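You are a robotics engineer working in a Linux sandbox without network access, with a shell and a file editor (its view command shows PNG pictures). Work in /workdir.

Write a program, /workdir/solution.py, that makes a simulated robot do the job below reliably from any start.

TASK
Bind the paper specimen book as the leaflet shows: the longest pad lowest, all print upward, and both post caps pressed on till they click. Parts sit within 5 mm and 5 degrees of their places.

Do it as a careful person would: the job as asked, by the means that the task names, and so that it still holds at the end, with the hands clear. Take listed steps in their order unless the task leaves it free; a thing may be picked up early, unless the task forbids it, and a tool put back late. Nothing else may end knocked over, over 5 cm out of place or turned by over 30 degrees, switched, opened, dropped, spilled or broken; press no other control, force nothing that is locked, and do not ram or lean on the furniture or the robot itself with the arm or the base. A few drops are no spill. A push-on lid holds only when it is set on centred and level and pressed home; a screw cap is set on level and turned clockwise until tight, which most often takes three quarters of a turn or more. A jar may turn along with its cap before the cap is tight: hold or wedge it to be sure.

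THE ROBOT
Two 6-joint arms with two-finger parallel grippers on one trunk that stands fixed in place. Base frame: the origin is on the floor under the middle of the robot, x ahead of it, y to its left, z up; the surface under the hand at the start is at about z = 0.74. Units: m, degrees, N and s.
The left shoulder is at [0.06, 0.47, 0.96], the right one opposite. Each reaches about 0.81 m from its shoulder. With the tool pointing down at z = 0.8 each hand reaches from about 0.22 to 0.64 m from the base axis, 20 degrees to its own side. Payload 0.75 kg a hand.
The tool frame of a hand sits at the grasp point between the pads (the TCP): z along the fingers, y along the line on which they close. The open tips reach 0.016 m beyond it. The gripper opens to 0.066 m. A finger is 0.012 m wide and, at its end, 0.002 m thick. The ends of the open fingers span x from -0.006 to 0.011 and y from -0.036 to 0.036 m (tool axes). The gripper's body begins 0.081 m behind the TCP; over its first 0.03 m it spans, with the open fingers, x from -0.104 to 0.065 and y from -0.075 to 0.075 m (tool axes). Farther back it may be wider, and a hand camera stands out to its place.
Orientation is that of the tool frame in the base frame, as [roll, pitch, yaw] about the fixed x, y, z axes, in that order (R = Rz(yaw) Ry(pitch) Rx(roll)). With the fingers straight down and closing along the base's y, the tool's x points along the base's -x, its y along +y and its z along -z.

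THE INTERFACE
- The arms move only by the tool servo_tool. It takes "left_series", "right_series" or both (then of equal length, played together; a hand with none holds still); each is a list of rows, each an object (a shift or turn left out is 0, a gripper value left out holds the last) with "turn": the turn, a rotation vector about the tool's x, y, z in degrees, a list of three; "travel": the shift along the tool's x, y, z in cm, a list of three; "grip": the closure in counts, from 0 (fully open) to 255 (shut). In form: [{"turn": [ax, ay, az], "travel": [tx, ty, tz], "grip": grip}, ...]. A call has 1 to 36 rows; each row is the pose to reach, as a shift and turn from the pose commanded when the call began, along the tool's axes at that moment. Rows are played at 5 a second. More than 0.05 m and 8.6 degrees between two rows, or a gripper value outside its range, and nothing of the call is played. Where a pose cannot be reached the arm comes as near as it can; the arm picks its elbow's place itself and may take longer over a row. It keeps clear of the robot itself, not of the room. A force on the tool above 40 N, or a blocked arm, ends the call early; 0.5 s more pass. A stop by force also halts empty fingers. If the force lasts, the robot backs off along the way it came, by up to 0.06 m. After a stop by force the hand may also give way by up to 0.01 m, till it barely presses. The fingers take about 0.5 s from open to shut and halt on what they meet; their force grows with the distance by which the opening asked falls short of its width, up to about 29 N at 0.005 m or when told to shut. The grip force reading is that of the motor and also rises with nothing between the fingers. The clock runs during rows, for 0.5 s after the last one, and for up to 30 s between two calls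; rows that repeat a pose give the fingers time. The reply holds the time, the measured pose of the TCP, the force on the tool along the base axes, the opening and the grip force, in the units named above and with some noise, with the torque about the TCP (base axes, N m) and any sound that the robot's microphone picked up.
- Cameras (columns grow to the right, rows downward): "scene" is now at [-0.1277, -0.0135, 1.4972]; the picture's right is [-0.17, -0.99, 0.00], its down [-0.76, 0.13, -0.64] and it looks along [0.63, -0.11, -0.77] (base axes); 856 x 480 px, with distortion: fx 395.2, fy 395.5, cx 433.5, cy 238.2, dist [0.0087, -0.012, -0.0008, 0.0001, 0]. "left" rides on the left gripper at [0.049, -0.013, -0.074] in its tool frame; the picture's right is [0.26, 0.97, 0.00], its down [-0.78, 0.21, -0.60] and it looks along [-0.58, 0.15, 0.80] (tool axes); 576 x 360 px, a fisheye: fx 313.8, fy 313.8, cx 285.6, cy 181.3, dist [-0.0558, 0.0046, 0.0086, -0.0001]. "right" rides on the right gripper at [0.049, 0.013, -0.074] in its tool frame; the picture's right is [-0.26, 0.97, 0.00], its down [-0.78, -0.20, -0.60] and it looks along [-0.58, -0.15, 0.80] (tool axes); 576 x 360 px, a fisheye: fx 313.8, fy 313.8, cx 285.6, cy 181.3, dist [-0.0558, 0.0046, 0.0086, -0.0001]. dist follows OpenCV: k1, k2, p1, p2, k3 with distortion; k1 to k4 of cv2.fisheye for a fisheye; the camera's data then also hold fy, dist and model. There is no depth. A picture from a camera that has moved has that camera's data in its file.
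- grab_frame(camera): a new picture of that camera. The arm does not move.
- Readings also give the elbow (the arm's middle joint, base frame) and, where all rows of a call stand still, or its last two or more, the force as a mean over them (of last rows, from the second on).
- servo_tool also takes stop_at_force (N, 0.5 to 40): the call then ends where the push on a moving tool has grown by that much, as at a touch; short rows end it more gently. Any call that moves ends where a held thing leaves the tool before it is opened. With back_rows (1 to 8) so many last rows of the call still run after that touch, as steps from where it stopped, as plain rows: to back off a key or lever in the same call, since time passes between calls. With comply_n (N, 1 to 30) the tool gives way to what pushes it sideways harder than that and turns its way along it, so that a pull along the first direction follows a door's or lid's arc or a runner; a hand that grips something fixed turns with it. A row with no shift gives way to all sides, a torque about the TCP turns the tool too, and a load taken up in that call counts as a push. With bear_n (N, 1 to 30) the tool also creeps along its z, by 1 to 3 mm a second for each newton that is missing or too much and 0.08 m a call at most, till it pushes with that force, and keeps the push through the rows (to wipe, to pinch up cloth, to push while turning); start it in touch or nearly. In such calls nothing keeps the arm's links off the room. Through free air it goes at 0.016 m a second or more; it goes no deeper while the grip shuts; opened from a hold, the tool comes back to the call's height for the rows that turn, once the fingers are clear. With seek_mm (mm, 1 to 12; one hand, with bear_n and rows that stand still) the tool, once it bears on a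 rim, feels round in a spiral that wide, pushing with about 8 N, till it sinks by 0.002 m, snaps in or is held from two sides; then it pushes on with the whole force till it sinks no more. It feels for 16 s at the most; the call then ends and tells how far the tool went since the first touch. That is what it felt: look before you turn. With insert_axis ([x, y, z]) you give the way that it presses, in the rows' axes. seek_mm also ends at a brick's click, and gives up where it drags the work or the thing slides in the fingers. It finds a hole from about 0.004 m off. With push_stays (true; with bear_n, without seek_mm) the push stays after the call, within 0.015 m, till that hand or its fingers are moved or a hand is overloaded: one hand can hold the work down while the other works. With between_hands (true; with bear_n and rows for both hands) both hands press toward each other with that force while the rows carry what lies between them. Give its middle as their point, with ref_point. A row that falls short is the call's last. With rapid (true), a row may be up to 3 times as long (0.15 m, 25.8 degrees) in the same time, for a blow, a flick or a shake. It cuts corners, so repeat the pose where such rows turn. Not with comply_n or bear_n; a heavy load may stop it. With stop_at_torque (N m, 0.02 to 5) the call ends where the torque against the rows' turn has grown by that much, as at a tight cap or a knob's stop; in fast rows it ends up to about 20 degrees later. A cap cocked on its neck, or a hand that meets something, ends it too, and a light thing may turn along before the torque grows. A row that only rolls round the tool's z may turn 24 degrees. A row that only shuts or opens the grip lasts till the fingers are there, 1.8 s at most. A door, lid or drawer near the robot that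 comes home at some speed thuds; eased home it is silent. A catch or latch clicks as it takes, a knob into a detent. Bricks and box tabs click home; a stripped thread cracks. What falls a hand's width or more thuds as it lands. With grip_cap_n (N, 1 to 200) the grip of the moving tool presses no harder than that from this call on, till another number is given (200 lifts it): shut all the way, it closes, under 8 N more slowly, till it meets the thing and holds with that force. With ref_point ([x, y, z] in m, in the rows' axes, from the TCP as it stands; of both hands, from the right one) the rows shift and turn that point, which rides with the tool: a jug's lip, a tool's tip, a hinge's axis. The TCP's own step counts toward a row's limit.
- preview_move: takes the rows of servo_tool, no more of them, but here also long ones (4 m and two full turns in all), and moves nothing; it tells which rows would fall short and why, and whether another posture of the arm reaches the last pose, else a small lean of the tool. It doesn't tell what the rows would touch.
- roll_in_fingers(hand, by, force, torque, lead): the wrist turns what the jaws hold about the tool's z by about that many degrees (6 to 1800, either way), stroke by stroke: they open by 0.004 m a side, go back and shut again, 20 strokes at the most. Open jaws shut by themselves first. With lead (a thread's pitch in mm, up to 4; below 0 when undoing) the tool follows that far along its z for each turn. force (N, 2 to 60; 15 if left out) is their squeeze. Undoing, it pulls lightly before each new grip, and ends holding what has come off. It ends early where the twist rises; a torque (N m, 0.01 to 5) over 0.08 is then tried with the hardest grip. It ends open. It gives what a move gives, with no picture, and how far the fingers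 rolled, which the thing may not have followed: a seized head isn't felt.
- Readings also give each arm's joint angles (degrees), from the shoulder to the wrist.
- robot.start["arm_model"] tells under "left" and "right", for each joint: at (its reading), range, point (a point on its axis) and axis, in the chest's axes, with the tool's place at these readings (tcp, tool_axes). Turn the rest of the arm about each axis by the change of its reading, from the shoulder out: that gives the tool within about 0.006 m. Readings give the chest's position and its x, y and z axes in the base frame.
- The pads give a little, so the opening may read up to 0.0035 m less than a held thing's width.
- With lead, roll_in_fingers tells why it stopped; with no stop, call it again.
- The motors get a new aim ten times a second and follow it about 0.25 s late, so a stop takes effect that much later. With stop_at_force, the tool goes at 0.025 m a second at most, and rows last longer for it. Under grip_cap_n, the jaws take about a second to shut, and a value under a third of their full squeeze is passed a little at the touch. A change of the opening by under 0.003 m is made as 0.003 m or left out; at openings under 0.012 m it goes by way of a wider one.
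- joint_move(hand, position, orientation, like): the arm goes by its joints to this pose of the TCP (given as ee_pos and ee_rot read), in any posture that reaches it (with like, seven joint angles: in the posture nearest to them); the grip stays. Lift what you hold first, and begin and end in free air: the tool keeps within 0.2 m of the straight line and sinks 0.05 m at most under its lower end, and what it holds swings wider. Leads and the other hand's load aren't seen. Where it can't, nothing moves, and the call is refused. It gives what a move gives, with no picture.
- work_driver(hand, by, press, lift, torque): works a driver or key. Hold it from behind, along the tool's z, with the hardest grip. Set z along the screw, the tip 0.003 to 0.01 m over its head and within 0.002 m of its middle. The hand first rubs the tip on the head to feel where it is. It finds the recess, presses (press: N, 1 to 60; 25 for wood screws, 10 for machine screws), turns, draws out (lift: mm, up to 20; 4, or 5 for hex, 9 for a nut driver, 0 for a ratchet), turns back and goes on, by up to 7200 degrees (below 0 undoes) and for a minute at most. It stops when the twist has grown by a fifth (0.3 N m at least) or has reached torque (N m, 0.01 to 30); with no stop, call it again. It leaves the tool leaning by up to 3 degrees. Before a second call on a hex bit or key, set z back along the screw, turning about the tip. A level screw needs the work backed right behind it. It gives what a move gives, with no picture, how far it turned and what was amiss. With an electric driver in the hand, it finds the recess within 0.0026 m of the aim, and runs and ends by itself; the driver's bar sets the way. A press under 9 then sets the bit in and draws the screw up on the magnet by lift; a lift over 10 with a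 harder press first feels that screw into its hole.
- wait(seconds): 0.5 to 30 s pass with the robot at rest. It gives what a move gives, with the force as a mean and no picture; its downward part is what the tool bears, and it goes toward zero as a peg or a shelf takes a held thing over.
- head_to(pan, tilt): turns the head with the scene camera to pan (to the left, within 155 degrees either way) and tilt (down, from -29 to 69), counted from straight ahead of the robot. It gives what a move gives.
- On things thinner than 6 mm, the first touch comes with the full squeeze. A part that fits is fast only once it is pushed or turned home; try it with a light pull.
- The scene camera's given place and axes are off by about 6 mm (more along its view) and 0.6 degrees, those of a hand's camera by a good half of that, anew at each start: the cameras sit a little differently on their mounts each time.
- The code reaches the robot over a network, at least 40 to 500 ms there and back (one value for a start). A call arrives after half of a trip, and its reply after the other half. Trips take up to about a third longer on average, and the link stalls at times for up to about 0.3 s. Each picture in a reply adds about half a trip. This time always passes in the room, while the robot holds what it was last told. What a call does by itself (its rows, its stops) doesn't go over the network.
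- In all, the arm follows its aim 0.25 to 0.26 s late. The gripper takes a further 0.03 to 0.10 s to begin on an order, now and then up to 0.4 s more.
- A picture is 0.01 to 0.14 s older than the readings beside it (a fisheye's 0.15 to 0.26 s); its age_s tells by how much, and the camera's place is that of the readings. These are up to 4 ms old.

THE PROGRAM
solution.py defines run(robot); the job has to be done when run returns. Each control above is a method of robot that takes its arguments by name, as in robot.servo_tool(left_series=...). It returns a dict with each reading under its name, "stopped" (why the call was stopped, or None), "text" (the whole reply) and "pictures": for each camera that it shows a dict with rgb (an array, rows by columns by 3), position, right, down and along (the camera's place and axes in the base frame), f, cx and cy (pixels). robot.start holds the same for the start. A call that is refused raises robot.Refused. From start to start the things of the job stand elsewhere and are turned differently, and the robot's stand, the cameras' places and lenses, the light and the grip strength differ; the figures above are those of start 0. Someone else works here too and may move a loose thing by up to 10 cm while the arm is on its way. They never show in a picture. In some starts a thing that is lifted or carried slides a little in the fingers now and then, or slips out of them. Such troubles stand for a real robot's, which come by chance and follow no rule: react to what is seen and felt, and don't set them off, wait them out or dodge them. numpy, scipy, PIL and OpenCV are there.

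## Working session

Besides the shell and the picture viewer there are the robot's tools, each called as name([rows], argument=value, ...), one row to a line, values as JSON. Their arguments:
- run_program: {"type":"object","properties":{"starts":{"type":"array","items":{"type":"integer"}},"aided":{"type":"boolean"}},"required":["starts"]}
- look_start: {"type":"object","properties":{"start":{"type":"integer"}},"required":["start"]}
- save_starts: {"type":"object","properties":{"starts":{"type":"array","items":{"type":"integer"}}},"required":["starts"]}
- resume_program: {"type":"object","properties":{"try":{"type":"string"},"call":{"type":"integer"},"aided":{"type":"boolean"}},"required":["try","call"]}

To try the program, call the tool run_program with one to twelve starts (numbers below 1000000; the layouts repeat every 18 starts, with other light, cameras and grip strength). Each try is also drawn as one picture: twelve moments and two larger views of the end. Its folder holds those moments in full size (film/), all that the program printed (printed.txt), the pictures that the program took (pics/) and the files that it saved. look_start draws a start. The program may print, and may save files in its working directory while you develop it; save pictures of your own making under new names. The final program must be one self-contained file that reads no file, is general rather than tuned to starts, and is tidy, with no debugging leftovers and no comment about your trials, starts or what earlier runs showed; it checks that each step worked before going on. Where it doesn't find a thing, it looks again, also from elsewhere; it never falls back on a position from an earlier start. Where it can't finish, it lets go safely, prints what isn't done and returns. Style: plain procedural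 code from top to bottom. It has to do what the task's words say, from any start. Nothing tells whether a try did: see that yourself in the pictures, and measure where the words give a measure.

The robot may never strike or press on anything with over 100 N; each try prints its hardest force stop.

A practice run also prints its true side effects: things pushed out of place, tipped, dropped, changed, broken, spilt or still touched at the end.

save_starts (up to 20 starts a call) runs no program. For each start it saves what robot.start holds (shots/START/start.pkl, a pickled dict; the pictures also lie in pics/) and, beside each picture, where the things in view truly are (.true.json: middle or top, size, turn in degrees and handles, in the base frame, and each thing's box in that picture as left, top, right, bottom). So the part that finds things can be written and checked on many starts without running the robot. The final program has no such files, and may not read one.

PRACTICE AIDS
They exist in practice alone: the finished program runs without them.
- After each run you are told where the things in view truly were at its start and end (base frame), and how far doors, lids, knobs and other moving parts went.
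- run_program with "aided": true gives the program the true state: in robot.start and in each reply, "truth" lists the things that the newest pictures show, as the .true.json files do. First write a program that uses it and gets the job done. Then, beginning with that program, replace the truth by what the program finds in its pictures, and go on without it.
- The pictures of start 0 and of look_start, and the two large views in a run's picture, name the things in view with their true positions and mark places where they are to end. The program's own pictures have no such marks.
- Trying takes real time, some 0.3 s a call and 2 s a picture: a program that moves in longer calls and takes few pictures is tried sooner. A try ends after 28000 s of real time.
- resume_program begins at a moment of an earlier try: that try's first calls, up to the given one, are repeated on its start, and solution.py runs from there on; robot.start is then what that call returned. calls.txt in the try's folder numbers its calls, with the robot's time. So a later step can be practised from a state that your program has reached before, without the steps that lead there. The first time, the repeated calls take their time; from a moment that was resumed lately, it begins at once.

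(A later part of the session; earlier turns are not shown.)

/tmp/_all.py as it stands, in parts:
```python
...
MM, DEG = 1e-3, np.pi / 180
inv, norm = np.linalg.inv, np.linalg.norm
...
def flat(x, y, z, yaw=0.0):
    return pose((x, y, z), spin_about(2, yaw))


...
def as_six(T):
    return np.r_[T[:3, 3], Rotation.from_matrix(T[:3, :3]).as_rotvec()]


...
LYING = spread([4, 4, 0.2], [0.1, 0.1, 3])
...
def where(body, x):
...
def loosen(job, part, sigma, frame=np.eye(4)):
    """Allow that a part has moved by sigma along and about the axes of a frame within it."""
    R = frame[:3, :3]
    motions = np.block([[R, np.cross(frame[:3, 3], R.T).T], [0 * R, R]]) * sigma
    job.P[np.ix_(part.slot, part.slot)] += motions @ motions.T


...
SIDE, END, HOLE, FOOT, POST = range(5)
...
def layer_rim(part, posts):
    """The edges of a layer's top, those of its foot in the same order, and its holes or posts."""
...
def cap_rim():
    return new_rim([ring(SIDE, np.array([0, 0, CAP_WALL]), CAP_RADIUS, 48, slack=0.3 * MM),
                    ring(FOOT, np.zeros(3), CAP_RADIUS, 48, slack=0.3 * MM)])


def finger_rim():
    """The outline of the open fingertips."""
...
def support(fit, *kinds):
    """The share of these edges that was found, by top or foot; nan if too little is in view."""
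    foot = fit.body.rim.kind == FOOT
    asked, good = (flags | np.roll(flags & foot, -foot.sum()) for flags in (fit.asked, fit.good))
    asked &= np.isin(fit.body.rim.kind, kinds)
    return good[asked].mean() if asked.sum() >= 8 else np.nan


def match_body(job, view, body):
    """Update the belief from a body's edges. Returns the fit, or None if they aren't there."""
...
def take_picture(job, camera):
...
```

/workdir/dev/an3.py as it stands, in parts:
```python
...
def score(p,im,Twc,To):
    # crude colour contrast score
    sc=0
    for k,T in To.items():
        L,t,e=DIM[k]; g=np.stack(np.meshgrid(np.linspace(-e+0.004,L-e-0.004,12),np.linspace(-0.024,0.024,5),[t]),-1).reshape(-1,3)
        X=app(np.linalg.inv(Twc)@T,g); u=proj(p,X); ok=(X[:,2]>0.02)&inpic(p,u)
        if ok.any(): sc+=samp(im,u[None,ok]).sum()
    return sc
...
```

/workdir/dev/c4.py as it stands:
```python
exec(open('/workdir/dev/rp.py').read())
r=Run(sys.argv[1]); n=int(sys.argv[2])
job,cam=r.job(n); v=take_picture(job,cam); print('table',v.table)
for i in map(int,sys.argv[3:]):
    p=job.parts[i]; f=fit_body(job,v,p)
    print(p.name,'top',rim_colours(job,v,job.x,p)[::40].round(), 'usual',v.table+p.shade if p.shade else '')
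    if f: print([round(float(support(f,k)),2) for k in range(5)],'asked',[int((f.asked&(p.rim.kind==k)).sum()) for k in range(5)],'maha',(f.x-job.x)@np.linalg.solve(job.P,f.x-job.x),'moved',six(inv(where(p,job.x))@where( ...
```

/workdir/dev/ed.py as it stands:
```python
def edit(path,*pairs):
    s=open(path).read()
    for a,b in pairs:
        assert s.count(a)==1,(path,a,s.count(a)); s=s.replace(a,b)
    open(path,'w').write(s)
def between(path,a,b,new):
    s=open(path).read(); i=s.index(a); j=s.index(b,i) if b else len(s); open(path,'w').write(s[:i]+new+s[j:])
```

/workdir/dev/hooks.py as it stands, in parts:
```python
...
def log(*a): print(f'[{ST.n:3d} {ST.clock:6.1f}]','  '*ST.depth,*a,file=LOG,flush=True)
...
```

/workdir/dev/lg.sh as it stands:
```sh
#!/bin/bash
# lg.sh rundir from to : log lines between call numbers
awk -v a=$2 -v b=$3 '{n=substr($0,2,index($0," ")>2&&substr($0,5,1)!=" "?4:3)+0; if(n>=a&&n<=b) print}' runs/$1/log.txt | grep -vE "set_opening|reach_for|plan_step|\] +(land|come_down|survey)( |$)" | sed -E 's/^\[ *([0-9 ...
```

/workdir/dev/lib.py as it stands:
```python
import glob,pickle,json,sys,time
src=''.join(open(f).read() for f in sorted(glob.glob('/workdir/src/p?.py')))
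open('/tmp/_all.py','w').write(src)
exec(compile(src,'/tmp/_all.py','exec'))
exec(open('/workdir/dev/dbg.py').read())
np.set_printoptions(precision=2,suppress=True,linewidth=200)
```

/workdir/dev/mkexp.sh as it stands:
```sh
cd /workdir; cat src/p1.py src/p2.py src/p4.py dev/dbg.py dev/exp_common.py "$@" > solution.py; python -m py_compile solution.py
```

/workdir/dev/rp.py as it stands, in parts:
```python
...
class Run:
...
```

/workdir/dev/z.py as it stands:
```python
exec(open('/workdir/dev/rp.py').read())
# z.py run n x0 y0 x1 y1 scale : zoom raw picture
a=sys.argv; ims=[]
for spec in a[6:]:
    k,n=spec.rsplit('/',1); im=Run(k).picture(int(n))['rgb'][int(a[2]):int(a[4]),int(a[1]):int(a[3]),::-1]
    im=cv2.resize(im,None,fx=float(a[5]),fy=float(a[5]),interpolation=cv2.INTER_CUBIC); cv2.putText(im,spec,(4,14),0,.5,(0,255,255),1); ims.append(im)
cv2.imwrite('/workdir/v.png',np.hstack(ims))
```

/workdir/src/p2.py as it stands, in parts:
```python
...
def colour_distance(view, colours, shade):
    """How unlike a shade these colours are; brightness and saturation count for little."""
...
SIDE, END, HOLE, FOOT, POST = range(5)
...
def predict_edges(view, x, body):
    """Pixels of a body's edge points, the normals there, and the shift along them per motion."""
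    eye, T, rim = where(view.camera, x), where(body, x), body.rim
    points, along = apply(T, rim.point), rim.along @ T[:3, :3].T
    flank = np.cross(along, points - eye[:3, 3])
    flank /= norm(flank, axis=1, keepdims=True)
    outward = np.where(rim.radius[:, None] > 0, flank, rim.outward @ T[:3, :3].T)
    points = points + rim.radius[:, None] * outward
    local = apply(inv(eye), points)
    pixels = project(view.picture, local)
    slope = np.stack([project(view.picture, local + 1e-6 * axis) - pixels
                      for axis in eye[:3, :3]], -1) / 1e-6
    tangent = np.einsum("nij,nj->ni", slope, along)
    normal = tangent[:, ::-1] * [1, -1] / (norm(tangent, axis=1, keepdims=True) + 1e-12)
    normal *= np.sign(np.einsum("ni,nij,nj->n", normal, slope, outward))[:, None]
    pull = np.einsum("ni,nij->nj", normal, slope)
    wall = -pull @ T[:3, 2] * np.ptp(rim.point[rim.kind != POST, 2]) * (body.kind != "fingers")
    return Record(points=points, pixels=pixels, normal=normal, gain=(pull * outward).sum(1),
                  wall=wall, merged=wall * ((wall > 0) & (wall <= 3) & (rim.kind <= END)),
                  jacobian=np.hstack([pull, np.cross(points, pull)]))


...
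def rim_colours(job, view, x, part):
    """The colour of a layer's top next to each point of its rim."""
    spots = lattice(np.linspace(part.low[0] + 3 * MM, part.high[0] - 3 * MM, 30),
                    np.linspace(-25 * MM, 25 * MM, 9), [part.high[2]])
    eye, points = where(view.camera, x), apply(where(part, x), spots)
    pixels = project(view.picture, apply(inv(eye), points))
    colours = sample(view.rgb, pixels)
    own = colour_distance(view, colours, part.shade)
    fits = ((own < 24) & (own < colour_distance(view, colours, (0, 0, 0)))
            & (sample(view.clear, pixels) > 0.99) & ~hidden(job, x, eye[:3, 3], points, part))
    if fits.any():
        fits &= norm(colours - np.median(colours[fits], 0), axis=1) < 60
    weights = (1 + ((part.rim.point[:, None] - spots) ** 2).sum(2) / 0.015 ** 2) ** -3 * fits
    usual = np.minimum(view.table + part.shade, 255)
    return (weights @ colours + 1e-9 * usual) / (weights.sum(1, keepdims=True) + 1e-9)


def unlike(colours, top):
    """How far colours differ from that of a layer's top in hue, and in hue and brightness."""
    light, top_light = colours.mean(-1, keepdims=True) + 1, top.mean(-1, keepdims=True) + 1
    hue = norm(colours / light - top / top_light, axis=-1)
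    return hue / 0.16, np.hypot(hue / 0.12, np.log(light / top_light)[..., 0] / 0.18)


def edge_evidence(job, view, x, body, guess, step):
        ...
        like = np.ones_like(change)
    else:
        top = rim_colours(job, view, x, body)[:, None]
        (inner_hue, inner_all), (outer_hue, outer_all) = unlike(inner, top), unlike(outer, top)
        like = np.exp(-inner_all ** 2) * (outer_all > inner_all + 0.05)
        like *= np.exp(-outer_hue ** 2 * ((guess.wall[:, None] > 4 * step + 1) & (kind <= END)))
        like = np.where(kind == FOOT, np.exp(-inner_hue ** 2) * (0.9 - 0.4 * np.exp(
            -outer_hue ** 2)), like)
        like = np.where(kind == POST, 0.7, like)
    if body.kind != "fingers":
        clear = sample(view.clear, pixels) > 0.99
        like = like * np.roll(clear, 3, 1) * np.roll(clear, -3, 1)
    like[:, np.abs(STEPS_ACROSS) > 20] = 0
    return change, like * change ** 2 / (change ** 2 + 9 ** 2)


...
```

```bash
cd /workdir && dev/lg.sh 016_start3 150 270 150 | grep -vE "^[0-9]* (opening|recover)" | head -50; python dev/c4.py 16:3 178 3;  python dev/c4.py 16:3 178 3; python dev/z.py 130 0 450 300 3 16:3/176 16:3/178
```

```text
152 found back[ 8.2 -5.8 0.1] yaw1 blue[ 9. -6.2 -0.4] yaw1 yello[ 9.2 -2.6 0.1] yaw0 orang[ 8.4 -3.6 -0.1] yaw0 white[-0.2 -7.2 0.1] yaw1 front[ 6.9 
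152 PLAN blue pad right ('carry', 0.069, 180, -35) (0.306,-0.007,0.7400,-4)
152 take right blue pad ('carry', 0.069, 180, -35)
154 look finge:9/././. *blue:9/9/9/. white:9/9/9/. err[ 2.8 -6.4 -0.4] yaw-0 ttilt0
156 look finge:9/././. *blue:9/9/9/. white:9/9/9/. err[ 2.5 -6.6 -0.4] yaw-0 ttilt0
159 landed [-1.1 -0.1 0.6] rot [-0.9 -0.2 -0.1] F [0.0, -0.3, -1.3]
161 put_down right (0.306,-0.007,0.7400,-4)
168 landed [-4.4 3.4 1.2] rot [ 0.5 -0.2 0.6] F [-1.0, -4.3, 1.4]
174 found back[ 8.1 -5.7 0.1] yaw1 blue[ 9.2 -9.7 0. ] yaw-0 yello[ 9.3 -2.7 0.1] yaw0 orang[ 8.7 -3.5 -0.1] yaw0 white[ 5.5 -4.8 0.1] yaw-1 front[ 7.
174 PLAN blue pad left ('bind', 0.01, 0, 0) None
174 take left blue pad ('bind', 0.01, 0, 0)
176 look finge:9/././. *blue:9/9/9/. white:9/9/9/. front:9/9/./. err[ 2.4 -7.3 -0.1] yaw1 ttilt0
178 look finge:9/././. *blue:8/9/0/. white:-- err[ 2.4 -7.3 -0.1] yaw0 ttilt0
178 SETBACK the blue pad lies the other way round
184 found back[ 8.3 -5. 0.1] yaw1 blue[ 2.4 -7.3 -0.1] yaw-180 yello[ 8.9 -1.9 0.1] yaw0 orang[ 8. -2.8 -0.1] yaw0 white[ 1.4 -7.3 0.2] yaw1 front[ 0.
184 PLAN blue pad right ('carry', 0.069, 180, 0) (0.322,0.011,0.7400,-96)
184 take right blue pad ('carry', 0.069, 180, 0)
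186 look finge:9/././. *blue:9/9/2/. white:9/9/9/. spine:9/9/./. err[ 3.5 -5.9 -0.1] yaw179 ttilt0
188 look finge:9/././. *blue:9/9/1/. white:-- err[ 1.7 -6.3 -0.1] yaw179 ttilt0
192 landed [ 0.1 -1. -0.2] rot [-0.4 0. 0.3] F [-2.2, -2.1, -0.4]
194 put_down right (0.322,0.011,0.7400,-96)
199 landed [0.8 0.5 0.6] rot [ 0.2 -0.3 -0.3] F [-3.8, -5.8, -0.3]
204 found back[ 8. -5.3 0.1] yaw1 blue[ 1.1 -8.9 0. ] yaw179 yello[ 8.9 -2.3 0.1] yaw0 orang[ 8.1 -3. -0.1] yaw0 white[ 2.9 -6. 0.1] yaw-0 front[ 0.4 
204 PLAN blue pad left ('bind', 0.01, 0, 0) None
204 take left blue pad ('bind', 0.01, 0, 0)
206 look finge:9/././. *blue:9/9/1/. err[ 2.2 -6.8 -0. ] yaw-179 ttilt0
208 look finge:9/././. *blue:9/9/1/. err[ 1.6 -6.2 -0. ] yaw-180 ttilt0
208 SETBACK the blue pad lies the other way round
214 found back[ 7.9 -5.2 0.1] yaw1 blue[ 1.6 -6.2 -0. ] yaw0 yello[ 8.8 -2.3 0.1] yaw0 orang[ 8.1 -2.9 -0.1] yaw0 white[ 2.8 -5.8 0.1] yaw-0 front[ 0.
214 PLAN blue pad right ('carry', 0.069, 0, 0) (0.289,-0.019,0.7400,3)
214 take right blue pad ('carry', 0.069, 0, 0)
216 look finge:9/././. *blue:9/9/./. white:9/9/5/. pink:9/9/./. front:9/././. err[ 3.6 -6.1 0. ] yaw-1 ttilt0
218 look finge:9/././. *blue:9/9/./. white:9/9/8/. err[ 3.7 -5.9 -0. ] yaw-1 ttilt0
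221 landed [-0.7 0.2 0.7] rot [-0.1 0.2 -0.2] F [1.4, 2.5, -0.2]
223 put_down right (0.289,-0.019,0.7400,3)
228 landed [ 0. -0.7 -0.6] rot [-0.3 0.2 0.1] F [1.0, 3.5, 2.1]
233 found back[ 8. -4.7 0.1] yaw1 blue[ 3.2 -5.7 0. ] yaw-1 yello[ 9.4 -2.3 0.1] yaw0 orang[ 8.8 -2.7 -0.1] yaw0 white[ 6.7 -7.3 0.1] yaw-1 front[10.6
233 PLAN blue pad left ('bind', 0.01, 0, 0) None
233 take left blue pad ('bind', 0.01, 0, 0)
235 look finge:9/././. *blue:9/9/9/. white:9/9/./. pink:8/8/./. front:9/9/./. green:./9/./. err[ 1.4 -10.2 -0.4] yaw0 ttilt0
237 look finge:9/././. *blue:7/9/0/. err[ 1.7 -10.1 -0.4] yaw0 ttilt0
237 SETBACK the blue pad lies the other way round
243 found back[ 7.6 -3.5 0.1] yaw-1 blue[ 1.7 -10.1 -0.4] yaw-180 yello[11.3 -2.1 0.1] yaw0 orang[10.1 -2.5 -0.1] yaw0 white[ 1.9 -10. 0. ] yaw1 front
243 PLAN blue pad right ('carry', 0.069, 180, 0) (0.308,-0.000,0.7400,-88)
243 take right blue pad ('carry', 0.069, 180, 0)
245 look finge:9/././. *blue:9/9/1/. white:9/9/9/. err[ 0.4 -7.5 -0.3] yaw179 ttilt0
247 look finge:9/././. *blue:9/9/1/. white:./9/9/. err[ 0.4 -7.4 -0.3] yaw179 ttilt0
249 landed [ 0.2 -0. -0.3] rot [ 0.1 -0.1 0.2] F [5.8, 8.8, -1.1]
251 put_down right (0.308,-0.000,0.7400,-88)
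256 landed [-0.5 -0.1 0.8] rot [ 0. -0.1 -0.1] F [-4.1, -5.5, 2.4]
table [135.67 151.44 150.74]
blue pad top [[149. 182. 204.]
 [142. 176. 198.]
 [170. 201. 223.]
 [186. 217. 238.]
 [146. 180. 202.]
 [171. 203. 225.]
 [170. 203. 225.]
 [147. 180. 201.]] usual [185.67 217.44 239.74]
[0.8, 1.0, 0.0, 1.0, nan] asked [88, 42, 32, 21, 0] maha 0.7183179134377551 moved [ 0.   0.2 -0.   0.  -0.   0. ]
table [135.67 151.44 150.74]
blue pad top [[149. 182. 204.]
 [142. 176. 198.]
 [170. 201. 223.]
 [186. 217. 238.]
 [146. 180. 202.]
 [171. 203. 225.]
 [170. 203. 225.]
 [147. 180. 201.]] usual [185.67 217.44 239.74]
[0.8, 1.0, 0.0, 1.0, nan] asked [88, 42, 32, 21, 0] maha 0.7183179134377551 moved [ 0.   0.2 -0.   0.  -0.   0. ]
```

View /workdir/v.png

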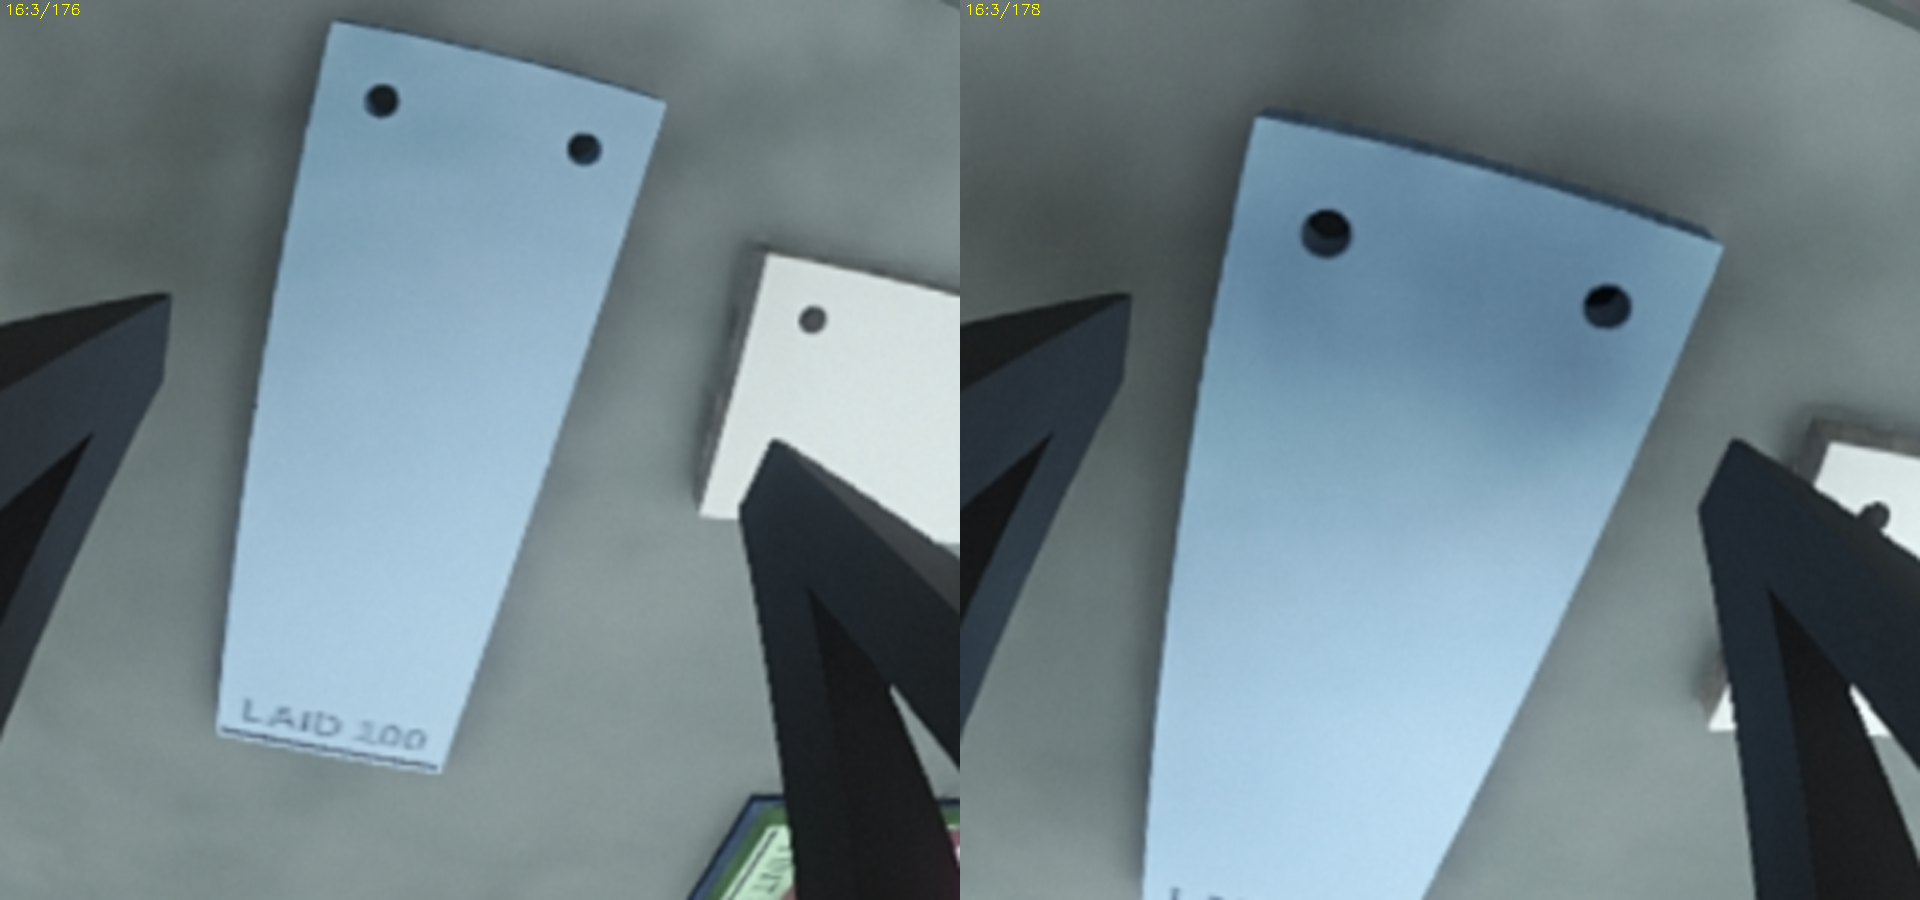

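```bash
cd /workdir && nproc && free -g | head -2 && cat > dev/reg.py <<'E'
exec(open('/workdir/dev/rp.py').read())
# reg.py mode runs... : re-match the wanted parts of all looks; mode 'p' also tries from displaced beliefs
import re,multiprocessing as mp
cv2.setNumThreads(1)
def cases(key):
    r=Run(key); out=[]
    for l in open(r.dir+'/log.txt'):
        m=re.match(r'\[ *(\d+) .*look .*\*',l)
        if m and int(m.group(1)) in r.snap: out.append((key,int(m.group(1)),list(dict.fromkeys(re.findall(r'\*(\w+):',l)))))
    return out
RUNS={}
def load(key,n):
    if key not in RUNS: RUNS[key]=Run(key)
    job,cam=RUNS[key].job(n)
    for p in job.parts: p.rim=cap_rim() if p.kind=='cap' else layer_rim(p,p is job.top)
    for a in job.arms: a.fingers.rim=finger_rim()
    return job,cam
def sup(f): return '--' if f is None else '/'.join('.' if np.isnan(support(f,k)) else f'{support(f,k)*9.49:.0f}' for k in (SIDE,END,HOLE,POST))
def one(c):
    key,n,names=c; job,cam=load(key,n); arm=cam.parent
    W=[[p for p in job.parts if p.name.startswith(k)][0] for k in names]
    v=take_picture(job,cam)
    if arm.grip==0: match_body(job,v,arm.fingers)
    out=[]
    for p in W:
        x0,P0=job.x.copy(),job.P.copy()
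        f=match_body(job,v,p); rel=inv(where(cam,job.x))@where(p,job.x); x1,P1=job.x,job.P
        tr=[]
        if f and sys.argv[1]=='p' and p is not arm.held:
            root=job.board if p.bound else p; a0=root.anchor.copy(); rng=np.random.default_rng(n)
            for d in ([7,0,0],[-7,0,0],[16,0,0],[-16,0,0],list(rng.normal(0,1,3)*[4,4,3]),list(rng.normal(0,1,3)*[15,15,10])):
                job.x,job.P=x0.copy(),P0.copy(); root.anchor=a0@flat(d[0]*MM,d[1]*MM,0,d[2]*DEG); loosen(job,root,LYING)
                g=match_body(job,v,p); e=as_six(inv(rel)@inv(where(cam,job.x))@where(p,job.x))
                tr.append((np.round(d),sup(g),norm(e[:2])/MM))
            root.anchor=a0; job.x,job.P=x1,P1
        out.append((key,n,p.name,p is arm.held,p.bound,sup(f),rel,tr))
    return out
if __name__=='__main__':
    C=[c for k in sys.argv[2:] for c in cases(k) if not (k=='16:9' and c[1]>203 and c[1]<297) and not (k=='16:3' and c[1]>180)]
    with mp.Pool(os.cpu_count()) as P: R=[o for r in P.map(one,C,4) for o in r]
    try: old=pickle.load(open('/tmp/reg_ref.pkl','rb'))
    except Exception: old={}
    pickle.dump({r[:3]:r for r in R},open('/tmp/reg_new.pkl','wb'))
    for key,n,name,held,bound,s,rel,tr in R:
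        o=old.get((key,n,name)); d=norm(as_six(inv(o[6])@rel)[:3])/MM if o else 0
        low=s=='--' or any(c.isdigit() and int(c)<7 for c in s)
        if low or d>0.6: print(key,n,name,'held'*held,'bound'*bound,s,'was',o and o[5],'moved %.1f'%d)
    T=[(r,t) for r in R for t in r[7]]
    for i in range(6 if T else 0):
        t=[r[7][i] for r in R if r[7]]; print('perturb',i,'right',sum(s!='--' and e<1.5 for _,s,e in t),'none',sum(s=='--' for _,s,e in t),'WRONG',sum(s!='--' and e>=1.5 for _,s,e in t))
    W=[(r[0],r[1],r[2][:5],'b'*r[4],t[0],t[1],round(t[2],1)) for r,t in T if t[1]!='--' and t[2]>=1.5]
    for w in W[:int(os.environ.get('N',25))]: print(*w)
    print(len(R),'fits')
E
export OMP_NUM_THREADS=1 OPENBLAS_NUM_THREADS=1; time python dev/reg.py p 14 16:1 16:3 16:6 16:9; cp /tmp/reg_new.pkl /tmp/reg_ref.pkl
```

```text
2
               total        used        free      shared  buff/cache   available
Mem:               3           0           3           0           0           3
14 44 green pad held  8/9/4/. was None moved 0.0
14 126 pink pad held  9/9/5/. was None moved 0.0
14 126 green pad  bound ./5/./8 was None moved 0.0
14 136 blue pad   -- was None moved 0.0
14 179 blue pad held  9/9/5/. was None moved 0.0
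14 225 blue pad  bound 9/5/./. was None moved 0.0
14 249 blue pad  bound 9/5/./. was None moved 0.0
14 265 yellow pad held  8/9/2/. was None moved 0.0
14 265 blue pad  bound ./5/./9 was None moved 0.0
14 310 orange pad held  6/9/9/. was None moved 0.0
14 312 orange pad held  9/9/2/. was None moved 0.0
14 344 white pad held  6/9/9/. was None moved 0.0
14 346 white pad held  6/9/4/. was None moved 0.0
14 346 orange pad  bound ./9/./6 was None moved 0.0
14 371 white pad  bound -- was None moved 0.0
14 410 white pad  bound -- was None moved 0.0
14 412 front cover held  9/9/4/. was None moved 0.0
14 412 white pad  bound ./5/./8 was None moved 0.0
14 441 spine bar held  ./6/4/. was None moved 0.0
14 516 spine bar  bound 5/6/./. was None moved 0.0
14 547 spine bar  bound -- was None moved 0.0
14 557 spine bar  bound 7/5/./. was None moved 0.0
14 589 spine bar  bound -- was None moved 0.0
14 594 spine bar  bound 7/6/./. was None moved 0.0
14 626 spine bar  bound -- was None moved 0.0
14 636 spine bar  bound 7/5/./. was None moved 0.0
14 652 second cap   -- was None moved 0.0
14 664 second cap   -- was None moved 0.0
16:1 342 spine bar   6/9/6/. was None moved 0.0
16:1 362 first cap   -- was None moved 0.0
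16:1 392 first cap   -- was None moved 0.0
16:1 400 first cap   -- was None moved 0.0
16:1 408 first cap   -- was None moved 0.0
16:1 416 first cap   -- was None moved 0.0
16:1 452 second cap   -- was None moved 0.0
16:1 460 second cap   -- was None moved 0.0
16:3 178 blue pad   8/9/0/. was None moved 0.0
16:6 229 white pad  bound 9/1/./8 was None moved 0.0
16:9 395 spine bar  bound -- was None moved 0.0
16:9 410 first cap  bound 6/././. was None moved 0.0
16:9 428 spine bar  bound -- was None moved 0.0
16:9 447 spine bar  bound -- was None moved 0.0
16:9 462 spine bar  bound -- was None moved 0.0
perturb 0 right 234 none 7 WRONG 10
perturb 1 right 242 none 4 WRONG 5
perturb 2 right 128 none 98 WRONG 25
perturb 3 right 182 none 47 WRONG 22
perturb 4 right 238 none 3 WRONG 10
perturb 5 right 133 none 102 WRONG 16
14 44 back  b [7 0 0] ./././5 15.5
14 44 back  b [6. 0. 1.] ./././5 15.3
14 52 pink   [-16   0   0] 9/7/./. 4.3
14 54 pink   [16  0  0] 9/9/./. 3.9
14 113 green b [-16   0   0] 5/././5 16.1
14 134 blue   [16  0  0] 9/9/./. 4.3
14 182 blue  b [-16   0   0] 8/3/./5 15.2
14 252 blue  b [-16   0   0] 5/././4 14.7
14 312 yello b [7 0 0] ./9/./4 4.0
14 312 yello b [16  0  0] ./9/./4 4.1
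14 312 yello b [ 3. -3.  3.] ./9/./5 3.9
14 312 yello b [ 2. -8.  0.] ./9/./4 4.0
14 315 orang b [16  0  0] 9/5/./3 6.0
14 346 orang b [7 0 0] ./9/./4 2.8
14 346 orang b [16  0  0] ./9/./4 3.2
14 346 orang b [ 5. -8. -3.] ./9/./3 3.4
14 349 white b [16  0  0] 8/4/./0 25.6
14 349 white b [11. -6.  3.] 8/3/./0 17.7
14 366 white b [-16   0   0] 5/0/./6 16.2
14 390 front  [36. -9. -6.] 7/4/0/. 31.9
14 434 front b [-6.  3. -7.] 7/4/./. 5.7
14 434 front b [-26.   1.  11.] 6/4/./. 6.0
14 439 front b [-16   0   0] 6/4/./. 5.8
14 439 front b [-5.  3.  2.] 6/4/./. 5.9
14 441 front b [7 0 0] 7/4/./0 6.0
449 fits
real	1m6.272s
user	2m2.034s
sys	0m1.781s
```

```bash
cd /workdir && python - <<'E'
exec(open('dev/ed.py').read())
edit('src/p2.py',
("""    fits = ((own < 24) & (own < colour_distance(view, colours, (0, 0, 0)))""",
 """    fits = ((own < 34) & (own < colour_distance(view, colours, (0, 0, 0)))"""),
("""        fits &= norm(colours - np.median(colours[fits], 0), axis=1) < 60""",
 """        fits &= unlike(colours, np.median(colours[fits], 0))[0] < 1"""),
("""        like = np.where(kind == POST, 0.7, like)
""","""        like = np.where(kind == HOLE, np.exp(-inner_hue ** 2) * (outer_all > inner_all), like)
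        like = np.where(kind == POST, 0.7, like)
"""))
E
export OMP_NUM_THREADS=1 OPENBLAS_NUM_THREADS=1; N=0 python dev/reg.py p 14 16:1 16:3 16:6 16:9 | grep -v "cap   --" | awk '$0 !~ / -- was --/'
```

```text
14 44 green pad held  8/9/5/. was 8/9/4/. moved 0.0
14 61 pink pad held  9/9/./. was 9/7/./. moved 3.8
14 126 pink pad held  9/9/5/. was 9/9/5/. moved 0.0
14 126 green pad  bound ./5/./8 was ./5/./8 moved 0.0
14 134 blue pad   9/9/./. was 9/7/./. moved 4.2
14 179 blue pad held  9/9/6/. was 9/9/5/. moved 0.1
14 225 blue pad  bound 9/5/./. was 9/5/./. moved 0.0
14 235 blue pad  bound 9/6/./. was 9/7/./. moved 0.0
14 249 blue pad  bound 9/5/./. was 9/5/./. moved 0.0
14 265 yellow pad held  9/9/4/. was 8/9/2/. moved 0.1
14 265 blue pad  bound ./5/./9 was ./5/./9 moved 0.0
14 273 orange pad   9/9/./. was 9/9/./. moved 4.1
14 275 orange pad   9/9/./. was 9/9/./. moved 3.8
14 284 orange pad held  9/9/./. was 9/9/./. moved 3.6
14 312 orange pad held  9/6/5/. was 9/9/2/. moved 2.5
14 332 white pad held  6/9/9/. was 7/9/9/. moved 0.2
14 334 white pad held  6/9/9/. was 7/9/9/. moved 0.0
14 344 white pad held  6/9/8/. was 6/9/9/. moved 0.1
14 346 white pad held  7/9/4/. was 6/9/4/. moved 0.1
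14 346 orange pad  bound ./9/./6 was ./9/./6 moved 0.4
14 412 front cover held  9/9/5/. was 9/9/4/. moved 0.0
14 412 white pad  bound ./5/./8 was ./5/./8 moved 0.0
14 432 front cover  bound -- was 9/9/./9 moved 8.6
14 441 spine bar held  ./7/5/. was ./6/4/. moved 0.1
14 516 spine bar  bound 6/9/./. was 5/6/./. moved 0.0
14 594 spine bar  bound 5/9/./. was 7/6/./. moved 0.0
14 636 spine bar  bound 7/6/./. was 7/5/./. moved 0.0
16:1 131 blue pad   9/9/./. was 9/7/./. moved 4.4
16:3 178 blue pad   9/9/9/. was 8/9/0/. moved 1.6
16:6 33 back board  bound 7/9/./9 was 7/9/./9 moved 0.7
16:6 205 white pad held  6/9/9/. was 7/9/9/. moved 0.0
16:6 229 white pad  bound 9/3/./7 was 9/1/./8 moved 0.2
16:9 168 orange pad   9/6/9/. was 9/9/9/. moved 0.2
16:9 183 orange pad   9/5/9/. was 9/9/9/. moved 0.2
perturb 0 right 232 none 8 WRONG 10
perturb 1 right 242 none 3 WRONG 5
perturb 2 right 128 none 101 WRONG 21
perturb 3 right 168 none 58 WRONG 24
perturb 4 right 239 none 3 WRONG 8
perturb 5 right 132 none 105 WRONG 13
449 fits
```

```bash
cd /workdir && python - <<'E'
exec(open('dev/ed.py').read())
edit('src/p2.py',("""pixels=pixels,
                  stray=stray, good=good)""","""pixels=pixels,
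                  stray=stray, good=good, strength=score.max(1) * good)"""))
E
cat > dev/reg2.py <<'E'
src2=open('/workdir/dev/reg.py').read().split("if __name__")[0]; exec(src2)
def stats(f):
    rim=f.body.rim; foot=rim.kind==FOOT; out=[]
    st=np.maximum(f.strength,np.roll(f.strength*foot,-foot.sum())); asked=f.asked|np.roll(f.asked&foot,-foot.sum())
    for m in (rim.kind==SIDE,(rim.kind==END)&(rim.point[:,0]<0),(rim.kind==END)&(rim.point[:,0]>0),rim.kind==HOLE,rim.kind==POST):
        m=m&asked; out.append([np.mean(st[m]>t) if m.sum()>=8 else np.nan for t in (0.08,0.2,0.3)])
    return np.array(out)
def sup(f): return '--' if f is None else stats(f)
def one2(c):
    import warnings; warnings.simplefilter('ignore'); return one(c)
if __name__=='__main__':
    C=[c for k in sys.argv[2:] for c in cases(k) if not (k=='16:9' and c[1]>203 and c[1]<297) and not (k=='16:3' and c[1]>180)]
    with mp.Pool(2) as P: R=[o for r in P.map(one2,C,4) for o in r]
    pickle.dump(R,open('/tmp/reg2.pkl','wb'))
E
cat > dev/reg3.py <<'E'
import pickle,numpy as np; np.set_printoptions(precision=2,suppress=True,linewidth=200)
R=pickle.load(open('/tmp/reg2.pkl','rb')); R=[r for r in R if 'cap' not in r[2] and not isinstance(r[5],str)]
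for label,sel in (('bound',lambda r:r[4]),('loose',lambda r:not r[4] and not r[3]),('held',lambda r:r[3])):
    A=np.array([r[5] for r in R if sel(r)]); W=np.array([t[1] for r in R if sel(r) for t in r[7] if not isinstance(t[1],str) and t[2]>2.5]).reshape(-1,5,3)
    print(label,len(A),len(W))
    for k,n in enumerate('side lead tail hole post'.split()):
        a=A[:,k][~np.isnan(A[:,k,0])]; w=W[:,k][~np.isnan(W[:,k,0])]
        if len(a): print(' ',n,len(a),'right q2',np.quantile(a,.02,axis=0),'q10',np.quantile(a,.1,axis=0),'q50',np.median(a,0),'| wrong',len(w),*(['q50',np.median(w,0),'q90',np.quantile(w,.9,axis=0)] if len(w) else []))
E
export OMP_NUM_THREADS=1 OPENBLAS_NUM_THREADS=1; python dev/reg2.py p 14 16:1 16:3 16:6 16:9; python dev/reg3.py
```

```text
bound 116 38
  side 108 right q2 [0.7  0.38 0.18] q10 [0.86 0.75 0.58] q50 [0.98 0.96 0.93] | wrong 24 q50 [0.73 0.73 0.72] q90 [0.86 0.83 0.82]
  lead 112 right q2 [0.49 0.31 0.25] q10 [0.81 0.58 0.48] q50 [1.   1.   0.95] | wrong 21 q50 [0. 0. 0.] q90 [0.43 0.24 0.14]
  tail 48 right q2 [0. 0. 0.] q10 [0.6  0.24 0.03] q50 [1.   1.   0.95] | wrong 18 q50 [0.83 0.69 0.62] q90 [1.   0.97 0.95]
  post 73 right q2 [0.73 0.6  0.44] q10 [0.84 0.75 0.65] q50 [0.94 0.87 0.78] | wrong 30 q50 [0.49 0.39 0.35] q90 [0.67 0.53 0.47]
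loose 103 14
  side 103 right q2 [0.88 0.75 0.63] q10 [0.99 0.95 0.91] q50 [1. 1. 1.] | wrong 14 q50 [0.97 0.97 0.95] q90 [1. 1. 1.]
  lead 93 right q2 [0.86 0.59 0.14] q10 [1.  1.  0.9] q50 [1. 1. 1.] | wrong 5 q50 [0. 0. 0.] q90 [0.89 0.8  0.69]
  tail 85 right q2 [0.4  0.06 0.  ] q10 [0.88 0.76 0.35] q50 [1. 1. 1.] | wrong 12 q50 [0.79 0.79 0.79] q90 [0.94 0.94 0.94]
  hole 94 right q2 [0.9  0.87 0.78] q10 [1.   0.98 0.91] q50 [1. 1. 1.] | wrong 7 q50 [0.19 0.19 0.19] q90 [0.36 0.24 0.23]
held 143 0
  side 132 right q2 [0.68 0.68 0.68] q10 [0.8  0.8  0.77] q50 [1.   0.98 0.97] | wrong 0
  lead 134 right q2 [0.94 0.62 0.55] q10 [1.   0.95 0.86] q50 [1. 1. 1.] | wrong 0
  tail 141 right q2 [0.48 0.14 0.  ] q10 [0.71 0.58 0.38] q50 [1. 1. 1.] | wrong 0
  hole 134 right q2 [0.53 0.49 0.46] q10 [0.91 0.88 0.88] q50 [1. 1. 1.] | wrong 0
```

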